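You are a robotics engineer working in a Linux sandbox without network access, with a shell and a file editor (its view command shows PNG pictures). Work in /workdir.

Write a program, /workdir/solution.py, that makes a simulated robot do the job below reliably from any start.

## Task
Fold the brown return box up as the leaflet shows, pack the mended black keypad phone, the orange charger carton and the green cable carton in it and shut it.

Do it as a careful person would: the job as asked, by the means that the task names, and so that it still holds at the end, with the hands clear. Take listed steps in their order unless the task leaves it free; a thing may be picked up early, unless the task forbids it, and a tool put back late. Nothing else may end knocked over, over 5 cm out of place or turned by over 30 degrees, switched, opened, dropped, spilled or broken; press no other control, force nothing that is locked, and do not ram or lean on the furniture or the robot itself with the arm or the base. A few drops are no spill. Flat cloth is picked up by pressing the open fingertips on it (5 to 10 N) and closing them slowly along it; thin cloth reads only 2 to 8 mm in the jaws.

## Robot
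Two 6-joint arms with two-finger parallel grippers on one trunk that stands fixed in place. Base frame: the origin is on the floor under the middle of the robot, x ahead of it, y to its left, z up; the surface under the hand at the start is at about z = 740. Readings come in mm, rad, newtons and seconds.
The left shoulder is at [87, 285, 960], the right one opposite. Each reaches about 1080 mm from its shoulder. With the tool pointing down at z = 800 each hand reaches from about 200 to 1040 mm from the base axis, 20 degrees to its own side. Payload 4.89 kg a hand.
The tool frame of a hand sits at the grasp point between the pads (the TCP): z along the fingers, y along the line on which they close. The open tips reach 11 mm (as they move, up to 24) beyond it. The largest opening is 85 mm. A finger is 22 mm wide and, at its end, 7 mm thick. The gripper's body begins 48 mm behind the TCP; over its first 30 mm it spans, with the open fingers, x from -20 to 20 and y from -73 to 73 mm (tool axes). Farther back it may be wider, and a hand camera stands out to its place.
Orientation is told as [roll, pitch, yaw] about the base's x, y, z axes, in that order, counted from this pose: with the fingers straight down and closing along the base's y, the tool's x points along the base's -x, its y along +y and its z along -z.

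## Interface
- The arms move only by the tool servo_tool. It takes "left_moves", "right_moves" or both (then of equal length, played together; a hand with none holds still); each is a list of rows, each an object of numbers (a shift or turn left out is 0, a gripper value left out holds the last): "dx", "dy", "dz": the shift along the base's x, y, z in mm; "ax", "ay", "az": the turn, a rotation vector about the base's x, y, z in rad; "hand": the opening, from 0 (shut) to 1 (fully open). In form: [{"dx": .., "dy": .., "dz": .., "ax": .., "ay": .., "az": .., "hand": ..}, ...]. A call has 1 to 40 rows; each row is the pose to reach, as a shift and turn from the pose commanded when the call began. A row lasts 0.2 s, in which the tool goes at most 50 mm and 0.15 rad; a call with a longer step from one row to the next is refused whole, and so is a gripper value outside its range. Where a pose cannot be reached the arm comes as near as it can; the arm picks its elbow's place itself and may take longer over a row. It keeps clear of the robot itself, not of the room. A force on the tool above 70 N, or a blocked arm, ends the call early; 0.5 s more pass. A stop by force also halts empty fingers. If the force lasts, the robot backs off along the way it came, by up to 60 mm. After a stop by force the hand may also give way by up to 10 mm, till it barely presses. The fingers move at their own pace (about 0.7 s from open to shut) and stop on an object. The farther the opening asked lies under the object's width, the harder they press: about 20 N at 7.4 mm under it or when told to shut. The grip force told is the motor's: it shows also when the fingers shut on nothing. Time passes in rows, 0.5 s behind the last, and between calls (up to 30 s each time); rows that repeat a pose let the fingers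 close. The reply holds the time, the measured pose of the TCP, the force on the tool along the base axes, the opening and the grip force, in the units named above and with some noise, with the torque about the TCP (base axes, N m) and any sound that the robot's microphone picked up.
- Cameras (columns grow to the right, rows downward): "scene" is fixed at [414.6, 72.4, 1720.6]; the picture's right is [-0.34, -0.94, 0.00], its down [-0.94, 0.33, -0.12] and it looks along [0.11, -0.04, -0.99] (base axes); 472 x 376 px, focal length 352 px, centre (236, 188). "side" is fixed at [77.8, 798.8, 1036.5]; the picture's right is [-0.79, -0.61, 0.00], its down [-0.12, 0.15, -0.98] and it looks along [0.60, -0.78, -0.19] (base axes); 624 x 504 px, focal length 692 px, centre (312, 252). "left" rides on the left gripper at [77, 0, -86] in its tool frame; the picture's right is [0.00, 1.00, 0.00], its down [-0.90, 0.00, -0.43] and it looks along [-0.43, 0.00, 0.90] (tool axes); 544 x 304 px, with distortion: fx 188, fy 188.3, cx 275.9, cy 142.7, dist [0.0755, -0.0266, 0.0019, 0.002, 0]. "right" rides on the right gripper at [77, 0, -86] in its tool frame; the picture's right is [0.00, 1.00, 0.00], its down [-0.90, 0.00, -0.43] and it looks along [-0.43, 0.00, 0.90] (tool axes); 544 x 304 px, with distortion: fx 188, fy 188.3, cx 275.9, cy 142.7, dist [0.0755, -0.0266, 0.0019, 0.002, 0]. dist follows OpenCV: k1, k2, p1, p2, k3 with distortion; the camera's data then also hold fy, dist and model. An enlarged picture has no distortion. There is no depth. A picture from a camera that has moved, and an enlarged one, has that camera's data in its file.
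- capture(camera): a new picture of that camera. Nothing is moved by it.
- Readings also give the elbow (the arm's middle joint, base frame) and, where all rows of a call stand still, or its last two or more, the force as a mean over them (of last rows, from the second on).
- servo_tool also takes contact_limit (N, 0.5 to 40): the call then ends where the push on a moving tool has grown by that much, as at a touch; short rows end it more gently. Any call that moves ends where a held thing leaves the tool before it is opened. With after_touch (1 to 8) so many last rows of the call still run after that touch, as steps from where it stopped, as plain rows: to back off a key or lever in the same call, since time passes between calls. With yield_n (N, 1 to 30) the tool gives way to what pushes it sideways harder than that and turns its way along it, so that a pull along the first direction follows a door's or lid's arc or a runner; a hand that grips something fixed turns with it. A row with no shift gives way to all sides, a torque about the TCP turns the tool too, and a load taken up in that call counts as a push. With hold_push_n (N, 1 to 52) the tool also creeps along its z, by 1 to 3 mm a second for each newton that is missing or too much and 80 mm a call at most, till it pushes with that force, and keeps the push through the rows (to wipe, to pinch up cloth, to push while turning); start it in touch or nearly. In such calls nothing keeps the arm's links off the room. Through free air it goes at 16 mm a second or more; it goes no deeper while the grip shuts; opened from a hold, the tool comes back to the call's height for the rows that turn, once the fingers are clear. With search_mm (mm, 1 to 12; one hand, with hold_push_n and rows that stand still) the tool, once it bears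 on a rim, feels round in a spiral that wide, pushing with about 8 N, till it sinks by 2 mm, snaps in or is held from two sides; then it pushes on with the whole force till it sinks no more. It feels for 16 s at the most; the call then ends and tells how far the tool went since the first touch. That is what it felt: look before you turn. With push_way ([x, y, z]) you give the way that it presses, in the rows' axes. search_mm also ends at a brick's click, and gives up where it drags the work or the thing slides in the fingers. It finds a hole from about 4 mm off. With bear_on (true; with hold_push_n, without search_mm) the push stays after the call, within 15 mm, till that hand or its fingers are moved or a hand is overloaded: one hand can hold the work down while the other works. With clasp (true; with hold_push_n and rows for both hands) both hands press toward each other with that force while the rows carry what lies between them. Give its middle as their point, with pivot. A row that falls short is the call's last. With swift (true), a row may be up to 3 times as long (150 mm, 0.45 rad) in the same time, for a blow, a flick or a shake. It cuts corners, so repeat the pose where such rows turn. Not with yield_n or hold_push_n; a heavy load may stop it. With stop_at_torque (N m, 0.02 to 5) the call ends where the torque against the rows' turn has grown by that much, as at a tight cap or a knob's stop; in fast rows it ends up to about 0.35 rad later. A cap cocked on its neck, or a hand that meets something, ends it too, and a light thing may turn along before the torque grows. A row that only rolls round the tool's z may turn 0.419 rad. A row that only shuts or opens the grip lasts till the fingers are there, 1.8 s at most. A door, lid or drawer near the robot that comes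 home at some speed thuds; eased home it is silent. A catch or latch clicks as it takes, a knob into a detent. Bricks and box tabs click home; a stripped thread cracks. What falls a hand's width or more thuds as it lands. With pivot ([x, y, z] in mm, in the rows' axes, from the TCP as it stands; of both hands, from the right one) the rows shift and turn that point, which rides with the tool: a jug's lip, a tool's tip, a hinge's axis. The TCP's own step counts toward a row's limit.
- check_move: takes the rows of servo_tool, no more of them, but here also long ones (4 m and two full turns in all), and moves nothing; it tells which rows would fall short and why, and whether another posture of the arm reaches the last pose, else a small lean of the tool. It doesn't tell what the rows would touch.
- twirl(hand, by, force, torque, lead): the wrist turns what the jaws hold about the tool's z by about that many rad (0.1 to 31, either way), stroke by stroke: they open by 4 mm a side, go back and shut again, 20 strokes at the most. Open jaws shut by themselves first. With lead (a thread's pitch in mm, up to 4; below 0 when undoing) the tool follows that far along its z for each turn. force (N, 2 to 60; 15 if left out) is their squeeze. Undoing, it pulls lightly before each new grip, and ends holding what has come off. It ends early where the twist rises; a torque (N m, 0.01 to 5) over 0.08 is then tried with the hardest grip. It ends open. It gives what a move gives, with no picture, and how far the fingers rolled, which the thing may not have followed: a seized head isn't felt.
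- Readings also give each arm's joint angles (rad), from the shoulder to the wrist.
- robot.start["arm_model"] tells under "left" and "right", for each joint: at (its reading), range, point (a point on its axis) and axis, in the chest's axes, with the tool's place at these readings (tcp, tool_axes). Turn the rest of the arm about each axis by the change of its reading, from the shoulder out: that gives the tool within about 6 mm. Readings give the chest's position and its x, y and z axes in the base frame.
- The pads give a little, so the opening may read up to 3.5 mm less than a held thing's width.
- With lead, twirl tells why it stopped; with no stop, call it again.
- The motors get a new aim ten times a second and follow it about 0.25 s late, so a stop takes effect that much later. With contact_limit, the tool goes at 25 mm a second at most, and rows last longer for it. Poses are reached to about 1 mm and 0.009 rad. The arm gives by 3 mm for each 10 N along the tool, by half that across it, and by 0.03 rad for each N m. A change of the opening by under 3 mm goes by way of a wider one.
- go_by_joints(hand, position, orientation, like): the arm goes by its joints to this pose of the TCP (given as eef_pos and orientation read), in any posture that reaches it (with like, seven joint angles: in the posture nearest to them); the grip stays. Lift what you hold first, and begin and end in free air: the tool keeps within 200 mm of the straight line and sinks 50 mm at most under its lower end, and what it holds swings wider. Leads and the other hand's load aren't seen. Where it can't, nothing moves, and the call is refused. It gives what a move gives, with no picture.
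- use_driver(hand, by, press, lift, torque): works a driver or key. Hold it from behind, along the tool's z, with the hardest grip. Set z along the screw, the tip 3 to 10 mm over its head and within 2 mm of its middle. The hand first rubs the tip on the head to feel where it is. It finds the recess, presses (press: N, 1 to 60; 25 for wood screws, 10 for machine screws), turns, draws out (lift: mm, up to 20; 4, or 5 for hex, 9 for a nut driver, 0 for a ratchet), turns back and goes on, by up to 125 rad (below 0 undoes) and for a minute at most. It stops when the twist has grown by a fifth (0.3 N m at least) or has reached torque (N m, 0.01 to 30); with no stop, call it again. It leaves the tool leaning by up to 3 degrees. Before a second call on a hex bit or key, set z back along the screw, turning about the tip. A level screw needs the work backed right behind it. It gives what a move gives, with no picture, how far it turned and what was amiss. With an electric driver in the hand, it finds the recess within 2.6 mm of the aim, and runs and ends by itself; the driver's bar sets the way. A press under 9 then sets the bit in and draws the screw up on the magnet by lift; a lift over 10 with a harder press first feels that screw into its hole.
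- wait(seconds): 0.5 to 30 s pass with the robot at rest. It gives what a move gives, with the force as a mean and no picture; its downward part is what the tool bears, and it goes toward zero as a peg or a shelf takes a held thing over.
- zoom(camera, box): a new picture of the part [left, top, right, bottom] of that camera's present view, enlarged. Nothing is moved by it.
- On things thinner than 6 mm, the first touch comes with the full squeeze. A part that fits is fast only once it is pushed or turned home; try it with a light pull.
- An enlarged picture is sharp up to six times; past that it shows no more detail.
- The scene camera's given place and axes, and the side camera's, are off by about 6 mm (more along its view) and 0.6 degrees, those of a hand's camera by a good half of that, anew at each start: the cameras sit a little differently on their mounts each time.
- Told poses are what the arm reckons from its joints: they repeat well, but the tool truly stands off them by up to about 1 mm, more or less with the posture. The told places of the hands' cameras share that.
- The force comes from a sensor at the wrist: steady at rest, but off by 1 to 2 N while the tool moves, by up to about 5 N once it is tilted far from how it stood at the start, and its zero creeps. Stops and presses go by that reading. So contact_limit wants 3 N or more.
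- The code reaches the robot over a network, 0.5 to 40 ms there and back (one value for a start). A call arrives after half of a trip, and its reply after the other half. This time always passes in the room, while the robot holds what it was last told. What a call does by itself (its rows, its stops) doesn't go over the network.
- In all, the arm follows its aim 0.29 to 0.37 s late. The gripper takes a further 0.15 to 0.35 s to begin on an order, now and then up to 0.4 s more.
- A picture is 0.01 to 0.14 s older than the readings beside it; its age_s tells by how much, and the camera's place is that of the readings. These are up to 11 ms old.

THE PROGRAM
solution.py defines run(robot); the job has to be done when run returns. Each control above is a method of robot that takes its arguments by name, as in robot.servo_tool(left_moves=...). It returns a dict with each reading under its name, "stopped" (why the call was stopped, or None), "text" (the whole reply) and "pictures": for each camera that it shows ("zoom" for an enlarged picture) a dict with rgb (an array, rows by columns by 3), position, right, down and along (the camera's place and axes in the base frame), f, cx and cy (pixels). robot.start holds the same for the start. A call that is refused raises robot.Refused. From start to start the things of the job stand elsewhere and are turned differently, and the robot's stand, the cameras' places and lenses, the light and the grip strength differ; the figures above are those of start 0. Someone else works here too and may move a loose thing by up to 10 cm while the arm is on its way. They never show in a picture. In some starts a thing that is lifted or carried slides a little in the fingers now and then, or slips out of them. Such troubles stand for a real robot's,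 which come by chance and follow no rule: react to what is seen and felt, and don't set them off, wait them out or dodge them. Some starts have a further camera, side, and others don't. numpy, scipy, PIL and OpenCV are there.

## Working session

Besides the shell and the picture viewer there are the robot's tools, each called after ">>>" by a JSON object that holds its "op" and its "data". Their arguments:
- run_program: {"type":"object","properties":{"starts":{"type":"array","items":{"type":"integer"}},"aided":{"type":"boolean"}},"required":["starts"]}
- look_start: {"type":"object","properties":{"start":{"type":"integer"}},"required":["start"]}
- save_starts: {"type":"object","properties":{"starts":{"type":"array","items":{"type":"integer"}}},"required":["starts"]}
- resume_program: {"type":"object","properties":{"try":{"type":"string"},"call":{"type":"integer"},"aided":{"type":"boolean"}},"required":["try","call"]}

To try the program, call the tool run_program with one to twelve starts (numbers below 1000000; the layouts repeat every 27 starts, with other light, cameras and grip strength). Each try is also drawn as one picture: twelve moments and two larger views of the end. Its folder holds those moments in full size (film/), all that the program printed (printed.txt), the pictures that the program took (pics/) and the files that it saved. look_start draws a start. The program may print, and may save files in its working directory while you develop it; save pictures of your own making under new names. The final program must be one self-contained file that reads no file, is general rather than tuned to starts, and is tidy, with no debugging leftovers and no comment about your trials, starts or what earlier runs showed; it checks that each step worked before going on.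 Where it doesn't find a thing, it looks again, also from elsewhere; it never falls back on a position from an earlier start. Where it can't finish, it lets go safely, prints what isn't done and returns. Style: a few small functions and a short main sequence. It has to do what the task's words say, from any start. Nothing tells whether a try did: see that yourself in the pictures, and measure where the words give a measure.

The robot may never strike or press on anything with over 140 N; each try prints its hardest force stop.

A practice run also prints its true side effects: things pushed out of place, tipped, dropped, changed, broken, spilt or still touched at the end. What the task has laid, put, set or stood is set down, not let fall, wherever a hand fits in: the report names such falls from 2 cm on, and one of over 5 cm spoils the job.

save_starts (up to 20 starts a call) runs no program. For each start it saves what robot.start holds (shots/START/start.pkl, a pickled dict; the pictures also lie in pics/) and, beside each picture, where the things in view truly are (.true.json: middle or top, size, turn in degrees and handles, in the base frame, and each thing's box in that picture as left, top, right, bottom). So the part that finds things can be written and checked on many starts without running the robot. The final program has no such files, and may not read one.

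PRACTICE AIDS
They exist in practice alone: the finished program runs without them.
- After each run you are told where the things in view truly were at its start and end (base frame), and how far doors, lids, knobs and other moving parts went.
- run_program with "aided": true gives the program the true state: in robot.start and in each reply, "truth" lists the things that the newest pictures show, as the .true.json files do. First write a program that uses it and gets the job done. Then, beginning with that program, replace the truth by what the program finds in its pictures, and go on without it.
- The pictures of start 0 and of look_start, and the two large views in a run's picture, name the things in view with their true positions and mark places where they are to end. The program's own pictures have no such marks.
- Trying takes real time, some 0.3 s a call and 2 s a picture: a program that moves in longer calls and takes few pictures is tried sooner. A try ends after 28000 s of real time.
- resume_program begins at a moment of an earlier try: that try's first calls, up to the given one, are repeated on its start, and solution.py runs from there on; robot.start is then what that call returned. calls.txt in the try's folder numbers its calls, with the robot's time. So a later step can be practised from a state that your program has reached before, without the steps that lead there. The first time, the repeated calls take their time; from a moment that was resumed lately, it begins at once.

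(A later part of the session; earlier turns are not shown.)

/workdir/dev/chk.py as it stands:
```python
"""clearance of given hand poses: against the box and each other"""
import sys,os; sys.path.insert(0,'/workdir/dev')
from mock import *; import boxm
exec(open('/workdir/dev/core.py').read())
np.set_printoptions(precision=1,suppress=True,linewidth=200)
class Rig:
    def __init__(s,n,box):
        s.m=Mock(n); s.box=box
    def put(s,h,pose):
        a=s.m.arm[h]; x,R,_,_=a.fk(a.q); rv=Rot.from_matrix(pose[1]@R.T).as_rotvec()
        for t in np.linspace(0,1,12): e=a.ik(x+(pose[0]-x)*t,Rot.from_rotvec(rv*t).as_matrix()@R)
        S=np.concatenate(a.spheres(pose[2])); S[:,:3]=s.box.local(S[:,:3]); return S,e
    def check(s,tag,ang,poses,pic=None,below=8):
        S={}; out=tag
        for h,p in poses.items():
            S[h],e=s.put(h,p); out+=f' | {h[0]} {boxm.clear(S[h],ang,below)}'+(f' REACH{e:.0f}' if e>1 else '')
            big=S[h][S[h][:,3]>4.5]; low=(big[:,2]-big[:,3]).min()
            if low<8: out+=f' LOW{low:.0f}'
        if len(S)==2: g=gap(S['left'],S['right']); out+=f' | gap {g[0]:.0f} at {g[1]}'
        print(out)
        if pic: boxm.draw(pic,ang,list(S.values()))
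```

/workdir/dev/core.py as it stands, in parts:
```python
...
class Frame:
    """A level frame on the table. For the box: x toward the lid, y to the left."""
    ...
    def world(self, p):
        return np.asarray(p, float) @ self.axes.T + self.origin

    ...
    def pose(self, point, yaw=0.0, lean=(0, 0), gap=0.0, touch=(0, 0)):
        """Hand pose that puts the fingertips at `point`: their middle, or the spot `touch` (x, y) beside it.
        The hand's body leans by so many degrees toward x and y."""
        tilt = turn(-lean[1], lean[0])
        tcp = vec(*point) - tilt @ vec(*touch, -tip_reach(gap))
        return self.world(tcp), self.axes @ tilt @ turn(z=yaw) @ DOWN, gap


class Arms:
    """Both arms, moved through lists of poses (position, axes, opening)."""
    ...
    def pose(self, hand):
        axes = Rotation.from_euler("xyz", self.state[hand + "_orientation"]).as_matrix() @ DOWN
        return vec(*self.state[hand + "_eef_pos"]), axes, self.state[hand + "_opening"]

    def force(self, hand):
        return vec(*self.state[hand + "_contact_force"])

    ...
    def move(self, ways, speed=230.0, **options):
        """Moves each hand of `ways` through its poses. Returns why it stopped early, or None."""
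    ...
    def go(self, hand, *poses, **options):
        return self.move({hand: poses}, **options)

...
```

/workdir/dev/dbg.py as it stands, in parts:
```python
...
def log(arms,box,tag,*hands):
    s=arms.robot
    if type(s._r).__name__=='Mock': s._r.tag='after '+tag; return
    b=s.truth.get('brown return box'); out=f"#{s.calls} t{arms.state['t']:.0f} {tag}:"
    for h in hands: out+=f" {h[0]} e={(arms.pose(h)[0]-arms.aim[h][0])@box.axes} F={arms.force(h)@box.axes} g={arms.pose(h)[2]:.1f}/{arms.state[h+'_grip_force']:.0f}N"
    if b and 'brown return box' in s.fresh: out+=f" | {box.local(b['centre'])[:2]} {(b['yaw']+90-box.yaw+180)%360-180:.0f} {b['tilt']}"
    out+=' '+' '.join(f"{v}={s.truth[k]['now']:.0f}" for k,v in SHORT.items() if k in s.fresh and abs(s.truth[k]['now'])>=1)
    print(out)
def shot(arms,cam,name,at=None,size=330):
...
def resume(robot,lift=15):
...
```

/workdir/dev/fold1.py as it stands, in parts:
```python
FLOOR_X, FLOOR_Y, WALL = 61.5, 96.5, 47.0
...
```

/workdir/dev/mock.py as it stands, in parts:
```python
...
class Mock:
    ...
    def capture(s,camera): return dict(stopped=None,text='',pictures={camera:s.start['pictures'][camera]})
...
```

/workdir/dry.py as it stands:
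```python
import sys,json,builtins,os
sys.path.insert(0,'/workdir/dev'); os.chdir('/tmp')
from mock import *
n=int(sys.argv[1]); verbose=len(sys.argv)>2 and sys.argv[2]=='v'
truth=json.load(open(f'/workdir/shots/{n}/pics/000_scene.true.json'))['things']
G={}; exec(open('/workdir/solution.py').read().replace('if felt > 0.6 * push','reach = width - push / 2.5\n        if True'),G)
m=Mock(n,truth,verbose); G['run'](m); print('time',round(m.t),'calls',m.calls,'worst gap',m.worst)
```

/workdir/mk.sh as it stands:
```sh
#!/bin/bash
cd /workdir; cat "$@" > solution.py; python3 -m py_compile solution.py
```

```bash
cd /workdir && cat > dev/m6.py <<'E'
def run(robot):
    robot,arms,box=resume(robot,0)
    old=Frame((560,68,740),0)
    arms.aim['left']=old.pose((15,-5,-5),-90,(20,15))
    arms.aim['right']=old.pose((-FLOOR_X+37,-42,65),0,(0,-15),touch=(11,0))
    if type(robot._r).__name__=='Mock':
        box=Frame((568,69,740),0); ways={h:[p] for h,p in arms.aim.items()}; arms=Arms(robot); arms.move(ways)
    else: robot.capture(camera='side'); shot(arms,'right',None)
    at = lambda away, z: box.pose((-FLOOR_X - away, -42, z), 0, (0, -15), touch=(11, 0))
    arms.go('right', *[at(*spot) for spot in [(-33, 56), (-36, 49), (-44, 47), (-52, 45), (-56,38), (-56, 28), (-54, 20)]], speed=40)
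    log(arms, box, f'press', 'right')
    inner = lambda x, z, lean=18: box.pose((x, -42, z), 0, (lean, -18), touch=(-11, 0))
    outer = lambda x, z, y=-42: box.pose((x, y, z), 0, (-15, 22), touch=(11, 0))
    arms.go('left', box.pose((15, 5, 60), -90, (20, 15)), box.pose((0, 60, 90), -90, (10, 20)), box.pose((-50, 90, 90), -45, (0, 20)), outer(-90, 80, 70))
    log(arms, box, 'holder gone', 'right')
    arms.move({'left': [outer(-90, 18, 70)], 'right': [inner(-29.5, 21)]}, speed=100)
    log(arms, box, 'leant', 'right')
    arms.go('left', outer(-85, 16), speed=200)
    arms.go('left', outer(-63, 16), speed=40)
    log(arms, box, 'backed', 'left', 'right')
    shot(arms,'side','backed',box.world((-50,0,30)),300)
    for (x, z), z2 in [((-31, 17), 16), ((-35, 12), 16), ((-40, 9), 16), ((-44, 9.5), 15), ((-48, 11), 14), ((-52, 12.5), 13), ((-56, 14), 12), ((-59, 15), 11), ((-62, 15), 11)]:
        arms.move({'left': [outer(-63, z2)], 'right': [inner(x, z)]}, speed=20)
        log(arms, box, f'in {x}', 'left', 'right')
        if arms.force('right')[0] > 32: break
    shot(arms,'side','in',box.world((-50,0,30)),300)
    arms.move({'left': [outer(-63, 14)], 'right': [inner(x, 8)]}, speed=20)
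    log(arms, box, 'down', 'left', 'right')
    arms.move({'left': [outer(-70, 14), outer(-75, 14, 70), outer(-75, 90, 120)], 'right': [inner(-45, 10), inner(-40, 70)]}, speed=100)
    log(arms, box, 'released', 'left', 'right')
    top = lambda z: box.pose((-57, -20, z), 0, (0, -15))
    arms.go('right', top(70))
    for z in (50,46,42,39):
        arms.go('right', top(z), speed=40)
        log(arms, box, f'top{z}', 'right')
    arms.go('right', top(90))
    log(arms, box, 'done', 'right')
    shot(arms,'side','done',box.world((-50,0,30)),300)
E
./mk.sh dev/core.py dev/dbg.py dev/fold1.py dev/m6.py && python3 dry.py 24 v | cut -c1-110
cat > /tmp/c2.py <<'E'
import sys; sys.path.insert(0,'/workdir/dev')
from chk import *
T=dict(LS=90,RS=90,LBE=90,RBE=90,LFE=90,RFE=90,FW=90,WT=90,IW=90)
for n,o in ((24,(568,69,740)),(19,(396,200,740)),(9,(410,90,740))):
  box=Frame(o,0); rig=Rig(n,box)
  inner = lambda x, z, lean=18: box.pose((x, -42, z), 0, (lean, -18), touch=(-11, 0))
  outer = lambda x, z, y=-42: box.pose((x, y, z), 0, (-15, 22), touch=(11, 0))
  rig.check('a',dict(T,IW=45),{'left':outer(-63,16),'right':inner(-28,21)},below=15)
  rig.check('b',dict(T,WT=70,IW=110),{'left':outer(-63,11),'right':inner(-53,9)},below=15,pic='/workdir/pics/c.png')
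E
python3 /tmp/c2.py
```

```text
  1 t=  2.9                        lr n=12 gap=   5 low=  16 lim=1.01 w2=[1.24, 1.34] HANDS
  2 t=  5.8                        r  n=12 gap=  18 low=  46 lim=1.06 w2=[1.24, 1.33]
  3 t=  9.5 after press            l  n=16 gap=  13 low=  49 lim=0.40 w2=[1.23, 1.33]
  4 t= 10.8 after holder gone      lr n= 4 gap= 104 low=  36 lim=0.38 w2=[1.23, 1.17]
  5 t= 11.9 after leant            l  n= 3 gap=  41 low=  34 lim=0.58 w2=[1.33, 1.17]
  6 t= 13.0 after leant            l  n= 3 gap=  26 low=  34 lim=0.63 w2=[1.32, 1.17]
  7 t= 13.9 after backed           lr n= 2 gap=  22 low=  34 lim=0.63 w2=[1.32, 1.17]
  8 t= 14.8 after in -31           lr n= 2 gap=  17 low=  30 lim=0.63 w2=[1.32, 1.17]
  9 t= 15.7 after in -35           lr n= 2 gap=  12 low=  27 lim=0.63 w2=[1.32, 1.16]
 10 t= 16.4 after in -40           lr n= 1 gap=  11 low=  27 lim=0.63 w2=[1.32, 1.16]
 11 t= 17.3 after in -44           lr n= 2 gap=  11 low=  28 lim=0.63 w2=[1.32, 1.16]
 12 t= 18.2 after in -48           lr n= 2 gap=  12 low=  30 lim=0.63 w2=[1.32, 1.16]
 13 t= 19.1 after in -52           lr n= 2 gap=   9 low=  30 lim=0.63 w2=[1.32, 1.16] HANDS
 14 t= 19.8 after in -56           lr n= 1 gap=   6 low=  29 lim=0.63 w2=[1.32, 1.16] HANDS
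 15 t= 20.5 after in -59           lr n= 1 gap=   3 low=  29 lim=0.63 w2=[1.32, 1.16] HANDS
 16 t= 21.4 after in -62           lr n= 2 gap=   3 low=  26 lim=0.63 w2=[1.32, 1.16] HANDS
 17 t= 24.3 after down             lr n=12 gap=  15 low=  28 lim=0.39 w2=[1.19, 1.16]
 18 t= 25.4 after released         r  n= 3 gap=  87 low=  91 lim=0.39 w2=[1.19, 1.34]
 19 t= 26.5 after released         r  n= 3 gap=  88 low=  76 lim=0.39 w2=[1.19, 1.34]
 20 t= 27.2 after top50            r  n= 1 gap=  92 low=  72 lim=0.39 w2=[1.19, 1.34]
 21 t= 27.9 after top46            r  n= 1 gap=  93 low=  68 lim=0.39 w2=[1.19, 1.34]
 22 t= 28.6 after top42            r  n= 1 gap=  93 low=  65 lim=0.39 w2=[1.19, 1.34]
 23 t= 29.5 after top39            r  n= 2 gap=  85 low=  90 lim=0.39 w2=[1.19, 1.34]
time 29 calls 23 worst gap (np.float64(3.1184363941934645), 'after in -62')
a | l {'floor': 11.3, 'RFE': 4.0, 'FW': 0.8, 'WT': 3.5, 'IW': 10.1} | r {'floor': 11.0, 'RS': 4.6, 'IW': -1.8} | gap 27 at [-91.8 -61.1 114.2]
b | l {'floor': 6.8, 'RFE': 4.0, 'FW': 0.8, 'WT': 2.4, 'IW': 7.3} | r {'floor': -1.0, 'RS': -5.6, 'RFE': 4.6, 'FW': 7.9, 'WT': 5.6, 'IW': 1.4} | gap 11 at [-91.8 -61.1 109.2]
a | l {'floor': 11.3, 'RFE': 4.0, 'FW': 0.8, 'WT': 3.5, 'IW': 10.1} | r {'floor': 11.0, 'RS': 4.6, 'IW': -1.8} | gap 27 at [-91.8 -61.1 114.2]
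b | l {'floor': 6.8, 'RFE': 4.0, 'FW': 0.8, 'WT': 2.4, 'IW': 7.3} | r {'floor': -1.0, 'RS': -5.6, 'RFE': 4.6, 'FW': 7.9, 'WT': 5.6, 'IW': 1.4} | gap 11 at [-91.8 -61.1 109.2]
a | l {'floor': 11.2, 'RFE': 4.0, 'FW': 0.8, 'WT': 3.5, 'IW': 10.1} | r {'floor': 10.9, 'RS': 4.6, 'IW': -1.8} | gap 27 at [-91.8 -61.1 114.2]
b | l {'floor': 6.8, 'RFE': 4.0, 'FW': 0.8, 'WT': 2.4, 'IW': 7.3} | r {'floor': -1.0, 'RS': -5.6, 'RFE': 4.6, 'FW': 7.9, 'WT': 5.6, 'IW': 1.4} | gap 11 at [-91.8 -61.1 109.2]
```

```bash
cd /workdir && cat > /tmp/c2.py <<'E'
import sys; sys.path.insert(0,'/workdir/dev')
from chk import *
T=dict(LS=90,RS=90,LBE=90,RBE=90,LFE=90,RFE=90,FW=90,WT=90,IW=90)
for n,o in ((19,(396,200,740)),):
  box=Frame(o,0); rig=Rig(n,box)
  for il,ol,oz,y in (((12,-12),(-15,20),22,-42),((12,-10),(-15,25),22,-42),((12,-10),(-20,25),20,-42),((12,-15),(-15,25),22,-35),((8,-15),(-12,25),24,-35)):
    inner = lambda x, z: box.pose((x, y, z), 0, il, touch=(-11, 0))
    outer = lambda x, z: box.pose((x, y, z), -90, ol, touch=(7, 0))
    rig.check(f'{il}{ol}{oz} {y}',dict(T,WT=70,IW=110),{'left':outer(-63,oz),'right':inner(-53,11.5)},below=12,pic='/workdir/pics/c.png')
E
python3 /tmp/c2.py
```

```text
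(12, -12)(-15, 20)22 -42 | l {'RFE': 3.3, 'FW': -0.3, 'WT': 1.4, 'IW': 5.5} | r {'floor': 3.8, 'RS': 6.2, 'RFE': 4.4, 'FW': 7.7, 'WT': 1.2, 'IW': 1.1} | gap -3 at [-38.5 -10.1 114.1]
(12, -10)(-15, 25)22 -42 | l {'RFE': 0.2, 'FW': -3.3, 'WT': -2.0, 'IW': 2.0} REACH3 | r {'floor': 4.0, 'RS': 8.5, 'RFE': 4.4, 'FW': 7.7, 'WT': 1.4, 'IW': 1.1} | gap -7 at [-35.4  -2.8 111.8]
(12, -10)(-20, 25)20 -42 | l {'RFE': -5.0, 'FW': -4.5, 'WT': -4.8, 'IW': -4.8} REACH22 | r {'floor': 4.0, 'RS': 8.5, 'RFE': 4.4, 'FW': 7.7, 'WT': 1.4, 'IW': 1.1} | gap -10 at [-28.3   0.2 106.3]
(12, -15)(-15, 25)22 -35 | l {'RFE': -4.8, 'FW': -4.3, 'WT': -4.4, 'IW': -4.5} REACH11 | r {'floor': 3.6, 'RS': 6.7, 'RFE': 4.4, 'FW': 7.7, 'WT': 1.0, 'IW': 1.0} | gap -9 at [-31.3  -4.5 111.9]
(8, -15)(-12, 25)24 -35 | l {'RFE': 3.4, 'FW': -0.5, 'WT': 0.0, 'IW': 3.7} | r {'floor': 4.9, 'RS': 8.1, 'RFE': 3.3, 'FW': 5.1, 'WT': -1.9, 'IW': -1.9} | gap -12 at [-36.3  -4.4 109.7]
```

```bash
cd /workdir; ls; wc -l dev/*.py
```

```text
__pycache__
dev
dry.py
geo.py
last.sh
mk.sh
mont.py
pics
rect.py
runs
shots
solution.py
start0
   50 dev/boxm.py
   21 dev/chk.py
  112 dev/core.py
   58 dev/dbg.py
   26 dev/e1.py
   32 dev/e2.py
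   37 dev/e3.py
   29 dev/e4.py
  173 dev/fold1.py
   88 dev/lib0.py
   93 dev/lid1.py
   22 dev/m1.py
   38 dev/m2.py
   11 dev/m3.py
   14 dev/m4.py
   14 dev/m5.py
   38 dev/m6.py
   97 dev/mock.py
   48 dev/model.py
   13 dev/ov.py
   80 dev/pack1.py
   80 dev/pack1_ok.py
  154 dev/see.py
 1328 total
```

```bash
cd /workdir; cat dev/core.py dev/dbg.py dev/model.py
```

```text
import cv2
import numpy as np
from scipy.optimize import least_squares
from scipy.spatial.transform import Rotation

SIDE = {"left": 1, "right": -1}
OTHER = {"left": "right", "right": "left"}
DOWN = np.diag([-1.0, 1.0, -1.0])   # the tool's axes at orientation [0, 0, 0]
OPEN = 85.0
TABLE = 740.0


class Failed(Exception):
    """A step could not be done."""


def vec(*xs):
    return np.array(xs, float)


def turn(x=0.0, y=0.0, z=0.0):
    """Rotation matrix of a rotation vector given in degrees."""
    return Rotation.from_rotvec([x, y, z], degrees=True).as_matrix()


def tip_reach(gap):
    """How far the fingertips stand beyond the TCP at this opening."""
    return float(np.interp(gap, [0, 20, 40, 60, 85], [24, 24, 22.3, 18.8, 11]))


class Frame:
    """A level frame on the table. For the box: x toward the lid, y to the left."""

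    def __init__(self, origin, yaw):
        self.origin, self.yaw, self.axes = vec(*origin), yaw, turn(z=yaw)

    def world(self, p):
        return np.asarray(p, float) @ self.axes.T + self.origin

    def local(self, p):
        return (np.asarray(p, float) - self.origin) @ self.axes

    def pose(self, point, yaw=0.0, lean=(0, 0), gap=0.0, touch=(0, 0)):
        """Hand pose that puts the fingertips at `point`: their middle, or the spot `touch` (x, y) beside it.
        The hand's body leans by so many degrees toward x and y."""
        tilt = turn(-lean[1], lean[0])
        tcp = vec(*point) - tilt @ vec(*touch, -tip_reach(gap))
        return self.world(tcp), self.axes @ tilt @ turn(z=yaw) @ DOWN, gap


class Arms:
    """Both arms, moved through lists of poses (position, axes, opening)."""

    def __init__(self, robot):
        self.robot, self.state = robot, robot.start
        self.aim = {hand: self.pose(hand) for hand in SIDE}

    def pose(self, hand):
        axes = Rotation.from_euler("xyz", self.state[hand + "_orientation"]).as_matrix() @ DOWN
        return vec(*self.state[hand + "_eef_pos"]), axes, self.state[hand + "_opening"]

    def force(self, hand):
        return vec(*self.state[hand + "_contact_force"])

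    def wait(self, seconds):
        self.state = self.robot.wait(seconds=seconds)

    def steps(self, hand, poses, speed):
        """The way through the poses, cut into rows of 0.2 s at `speed` mm/s."""
        rows, (p, axes, _) = [], self.aim[hand]
        for q, new_axes, gap in poses:
            spin = Rotation.from_matrix(new_axes @ axes.T).as_rotvec()
            n = max(1, int(np.ceil(max(np.linalg.norm(q - p) / (0.2 * speed), np.linalg.norm(spin) / 0.14) - 0.01)))
            rows += [(p + (q - p) * i / n, Rotation.from_rotvec(spin * i / n).as_matrix() @ axes, gap)
                     for i in range(1, n + 1)]
            p, axes = q, new_axes
        return rows

    def move(self, ways, speed=230.0, **options):
        """Moves each hand of `ways` through its poses. Returns why it stopped early, or None."""
        rows = {hand: self.steps(hand, poses, speed) for hand, poses in ways.items()}
        count = max(map(len, rows.values()))
        for first in range(0, count, 40):
            moves = {}
            for hand, way in rows.items():
                part = (way + way[-1:] * count)[first:min(first + 40, count)]
                moves[hand + "_moves"] = [self.row(hand, pose) for pose in part]
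                self.aim[hand] = part[-1]
            self.state = self.robot.servo_tool(**moves, **options)
            short = [hand for hand in ways if hand + " hand out of reach" in self.state["text"]]
            if self.state["stopped"] or short:
                for hand in SIDE if self.state["stopped"] else ways:
                    self.aim[hand] = (*self.pose(hand)[:2], self.aim[hand][2])
                return self.state["stopped"] or "out of reach"
        return None

    def row(self, hand, pose):
        p, axes, _ = self.aim[hand]
        numbers = [*(pose[0] - p), *Rotation.from_matrix(pose[1] @ axes.T).as_rotvec(), np.clip(pose[2] / OPEN, 0, 1)]
        return dict(zip(("dx", "dy", "dz", "ax", "ay", "az", "hand"), map(float, numbers)))

    def go(self, hand, *poses, **options):
        return self.move({hand: poses}, **options)

    def both(self, way, **options):
        """Moves both hands; `way` gives the poses for the left (1) and the right (-1) one."""
        return self.move({hand: way(s) for hand, s in SIDE.items()}, **options)

    def shifted(self, hand, by, gap=None):
        p, axes, old_gap = self.aim[hand]
        return p + by, axes, old_gap if gap is None else gap

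import time, builtins
from PIL import Image
np.set_printoptions(precision=1, suppress=True, linewidth=200)
def print(*a):
    with open('log.txt','a') as f: builtins.print(*a,file=f)
SHORT={'left side':'LS','right side':'RS','left front ear':'LFE','right front ear':'RFE','left back ear':'LBE','right back ear':'RBE','front wall':'FW','wall top':'WT','inner wall':'IW','back wall':'BW','lid':'LID','lid flap':'FL','left lid wing':'LW','right lid wing':'RW'}
class Spy:
    """wraps the robot: keeps the truth, logs stops and sounds"""
    def __init__(s,robot):
        s._r=robot; s.start=robot.start; s.Refused=robot.Refused; s.truth={}; s.fresh=[]; s.cams={}; s.n=0; s.calls=0; s.t0=time.time(); s.note(robot.start)
    def note(s,r):
        s.fresh=[]
        for t in r.get('truth') or []:
            n=t['name'].replace('brown return box ',''); s.truth[n]=t; s.fresh.append(n)
        for c,p in (r.get('pictures') or {}).items():
            if c!='zoom': s.cams[c]=p
        if r.get('stopped') and 'as much as was asked' not in r['stopped']: print('   STOP',r['stopped'][:200])
        for l in r.get('text','').split('\n'):
            if any(w in l for w in ('sound','click','thud','heard','crack','out of reach')): print('   SOUND',l[:200])
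        if 'left_eef_pos' in r: s.last=r
        return r
    def __getattr__(s,name):
        f=getattr(s._r,name)
        def g(*a,**k):
            s.calls+=1
            return s.note(f(*a,**k))
        return g
def log(arms,box,tag,*hands):
    s=arms.robot
    if type(s._r).__name__=='Mock': s._r.tag='after '+tag; return
    b=s.truth.get('brown return box'); out=f"#{s.calls} t{arms.state['t']:.0f} {tag}:"
    for h in hands: out+=f" {h[0]} e={(arms.pose(h)[0]-arms.aim[h][0])@box.axes} F={arms.force(h)@box.axes} g={arms.pose(h)[2]:.1f}/{arms.state[h+'_grip_force']:.0f}N"
    if b and 'brown return box' in s.fresh: out+=f" | {box.local(b['centre'])[:2]} {(b['yaw']+90-box.yaw+180)%360-180:.0f} {b['tilt']}"
    out+=' '+' '.join(f"{v}={s.truth[k]['now']:.0f}" for k,v in SHORT.items() if k in s.fresh and abs(s.truth[k]['now'])>=1)
    print(out)
def shot(arms,cam,name,at=None,size=330):
    s=arms.robot
    if type(s._r).__name__=='Mock': return
    if at is None or cam in SIDE or cam not in s.cams: p=s.capture(camera=cam)['pictures'][cam]
    if at is not None:
        c=s.cams[cam]; d=np.array(at)-c['position']; z=d@c['along']
        x=c['cx']+c['f']*(d@c['right'])/z; y=c['cy']+c['f']*(d@c['down'])/z; w=c['f']*size/z/2
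        H,W=c['rgb'].shape[:2]; hh=w*H/W
        p=s.zoom(camera=cam,box=[int(max(0,x-w)),int(max(0,y-hh)),int(min(W,x+w)),int(min(H,y+hh))])['pictures']['zoom']
    if name: s.n+=1; Image.fromarray(p['rgb']).save(f'v{s.n:02d}_{name}.png')
def true_box(robot):
    T=robot.truth; b=T['brown return box']; c=vec(*b['centre'][:2]); a=b['yaw']+90
    return Frame((c[0],c[1],740),a)
def resume(robot,lift=15):
    robot=Spy(robot)
    if type(robot._r).__name__!='Mock':
        if lift: st=robot.servo_tool(left_moves=[dict(dz=lift)]*2,right_moves=[dict(dz=lift)]*2)
        else: st=robot.start
        robot.capture(camera='scene')
        if 'brown return box' not in robot.truth: robot.capture(camera='left'); robot.capture(camera='right')
        robot.start=st
    arms=Arms(robot)
    return robot,arms,true_box(robot)


# The box, in its own frame: the origin is under the middle of its floor, x runs toward the lid, y to the left.
FLOOR_X, FLOOR_Y, WALL, CARD = 61.5, 96.5, 47.0, 3.0
EAR_X, FRONT = 58.2, 98.9
LID, LIP, WING_Y = 113.0, 38.5, 92.0
FLAP_X = FLOOR_X + WALL + LID
MIDDLE = vec(48, 0, 0)  # of the flat blank


def strip(x0, x1, y0, y1=None):
    """Outline of a panel that runs across the blank."""
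    return [(x0, y0), (x1, y1 or y0), (x1, -(y1 or y0)), (x0, -y0)]


PANELS = {  # name: the panel it hangs on, a point of the crease, the crease's axis, the outline
    "floor": (None, (0, 0), (0, 0), strip(-FLOOR_X, FLOOR_X, FLOOR_Y)),
    "front wall": ("floor", (-FLOOR_X, 0), (0, 1), strip(-FLOOR_X, -108.6, 98.7)),
    "wall top": ("front wall", (-108.6, 0), (0, 1), strip(-108.6, -115.6, 94)),
    "inner wall": ("wall top", (-115.6, 0), (0, 1), strip(-115.6, -160.4, 91)),
    "back wall": ("floor", (FLOOR_X, 0), (0, -1), strip(FLOOR_X, 108.5, FLOOR_Y)),
    "lid": ("back wall", (108.5, 0), (0, -1), strip(108.5, FLAP_X, 92.8)),
    "flap": ("lid", (FLAP_X, 0), (0, -1), strip(FLAP_X, 259.7, 87, 74.5)),
}
for _hand, _s in SIDE.items():
    for _name, _parent, _crease, _axis, _outline in [
        ("side", "floor", (0, FLOOR_Y * _s), (_s, 0), [(-58.5, 96.5), (58.5, 96.5), (58.5, 143.7), (-58.5, 143.7)]),
        ("back ear", _hand + " side", (EAR_X, 0), (0, -1), [(58, 100), (112.7, 100), (112.7, 131), (93, 141.8), (58, 141.8)]),
        ("front ear", _hand + " side", (-EAR_X, 0), (0, 1), [(-58, 100), (-117.7, 100), (-117.7, 131), (-97.5, 141.8), (-58, 141.8)]),
        ("wing", "lid", (0, WING_Y * _s), (_s, 0), [(215, 92), (199, 130.7), (157, 130.7), (131, 116), (120, 105), (115, 92)]),
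        ("tab", "inner wall", (0, 0), (0, 0), [(-160, 37), (-163.5, 37), (-163.5, 70), (-160, 70)]),
    ]:
        PANELS[f"{_hand} {_name}"] = _parent, _crease, _axis, [(x, y * _s) for x, y in _outline]


def prism(outline, height):
    return np.array([(x, y, z) for z in (0, height) for x, y in outline], float)


def panels(folds):
    """The corners of each panel with the creases at these angles."""
    placed, corners = {None: (np.eye(3), np.zeros(3))}, {}
    for name, (parent, crease, axis, outline) in PANELS.items():
        (axes, shift), hinge = placed[parent], vec(*crease, CARD / 2)
        bend = turn(*vec(*axis) * folds.get(name, 0))
        placed[name] = axes, shift = axes @ bend, axes @ (hinge - bend @ hinge) + shift
        corners[name] = prism(outline, CARD) @ axes.T + shift
    return corners
```

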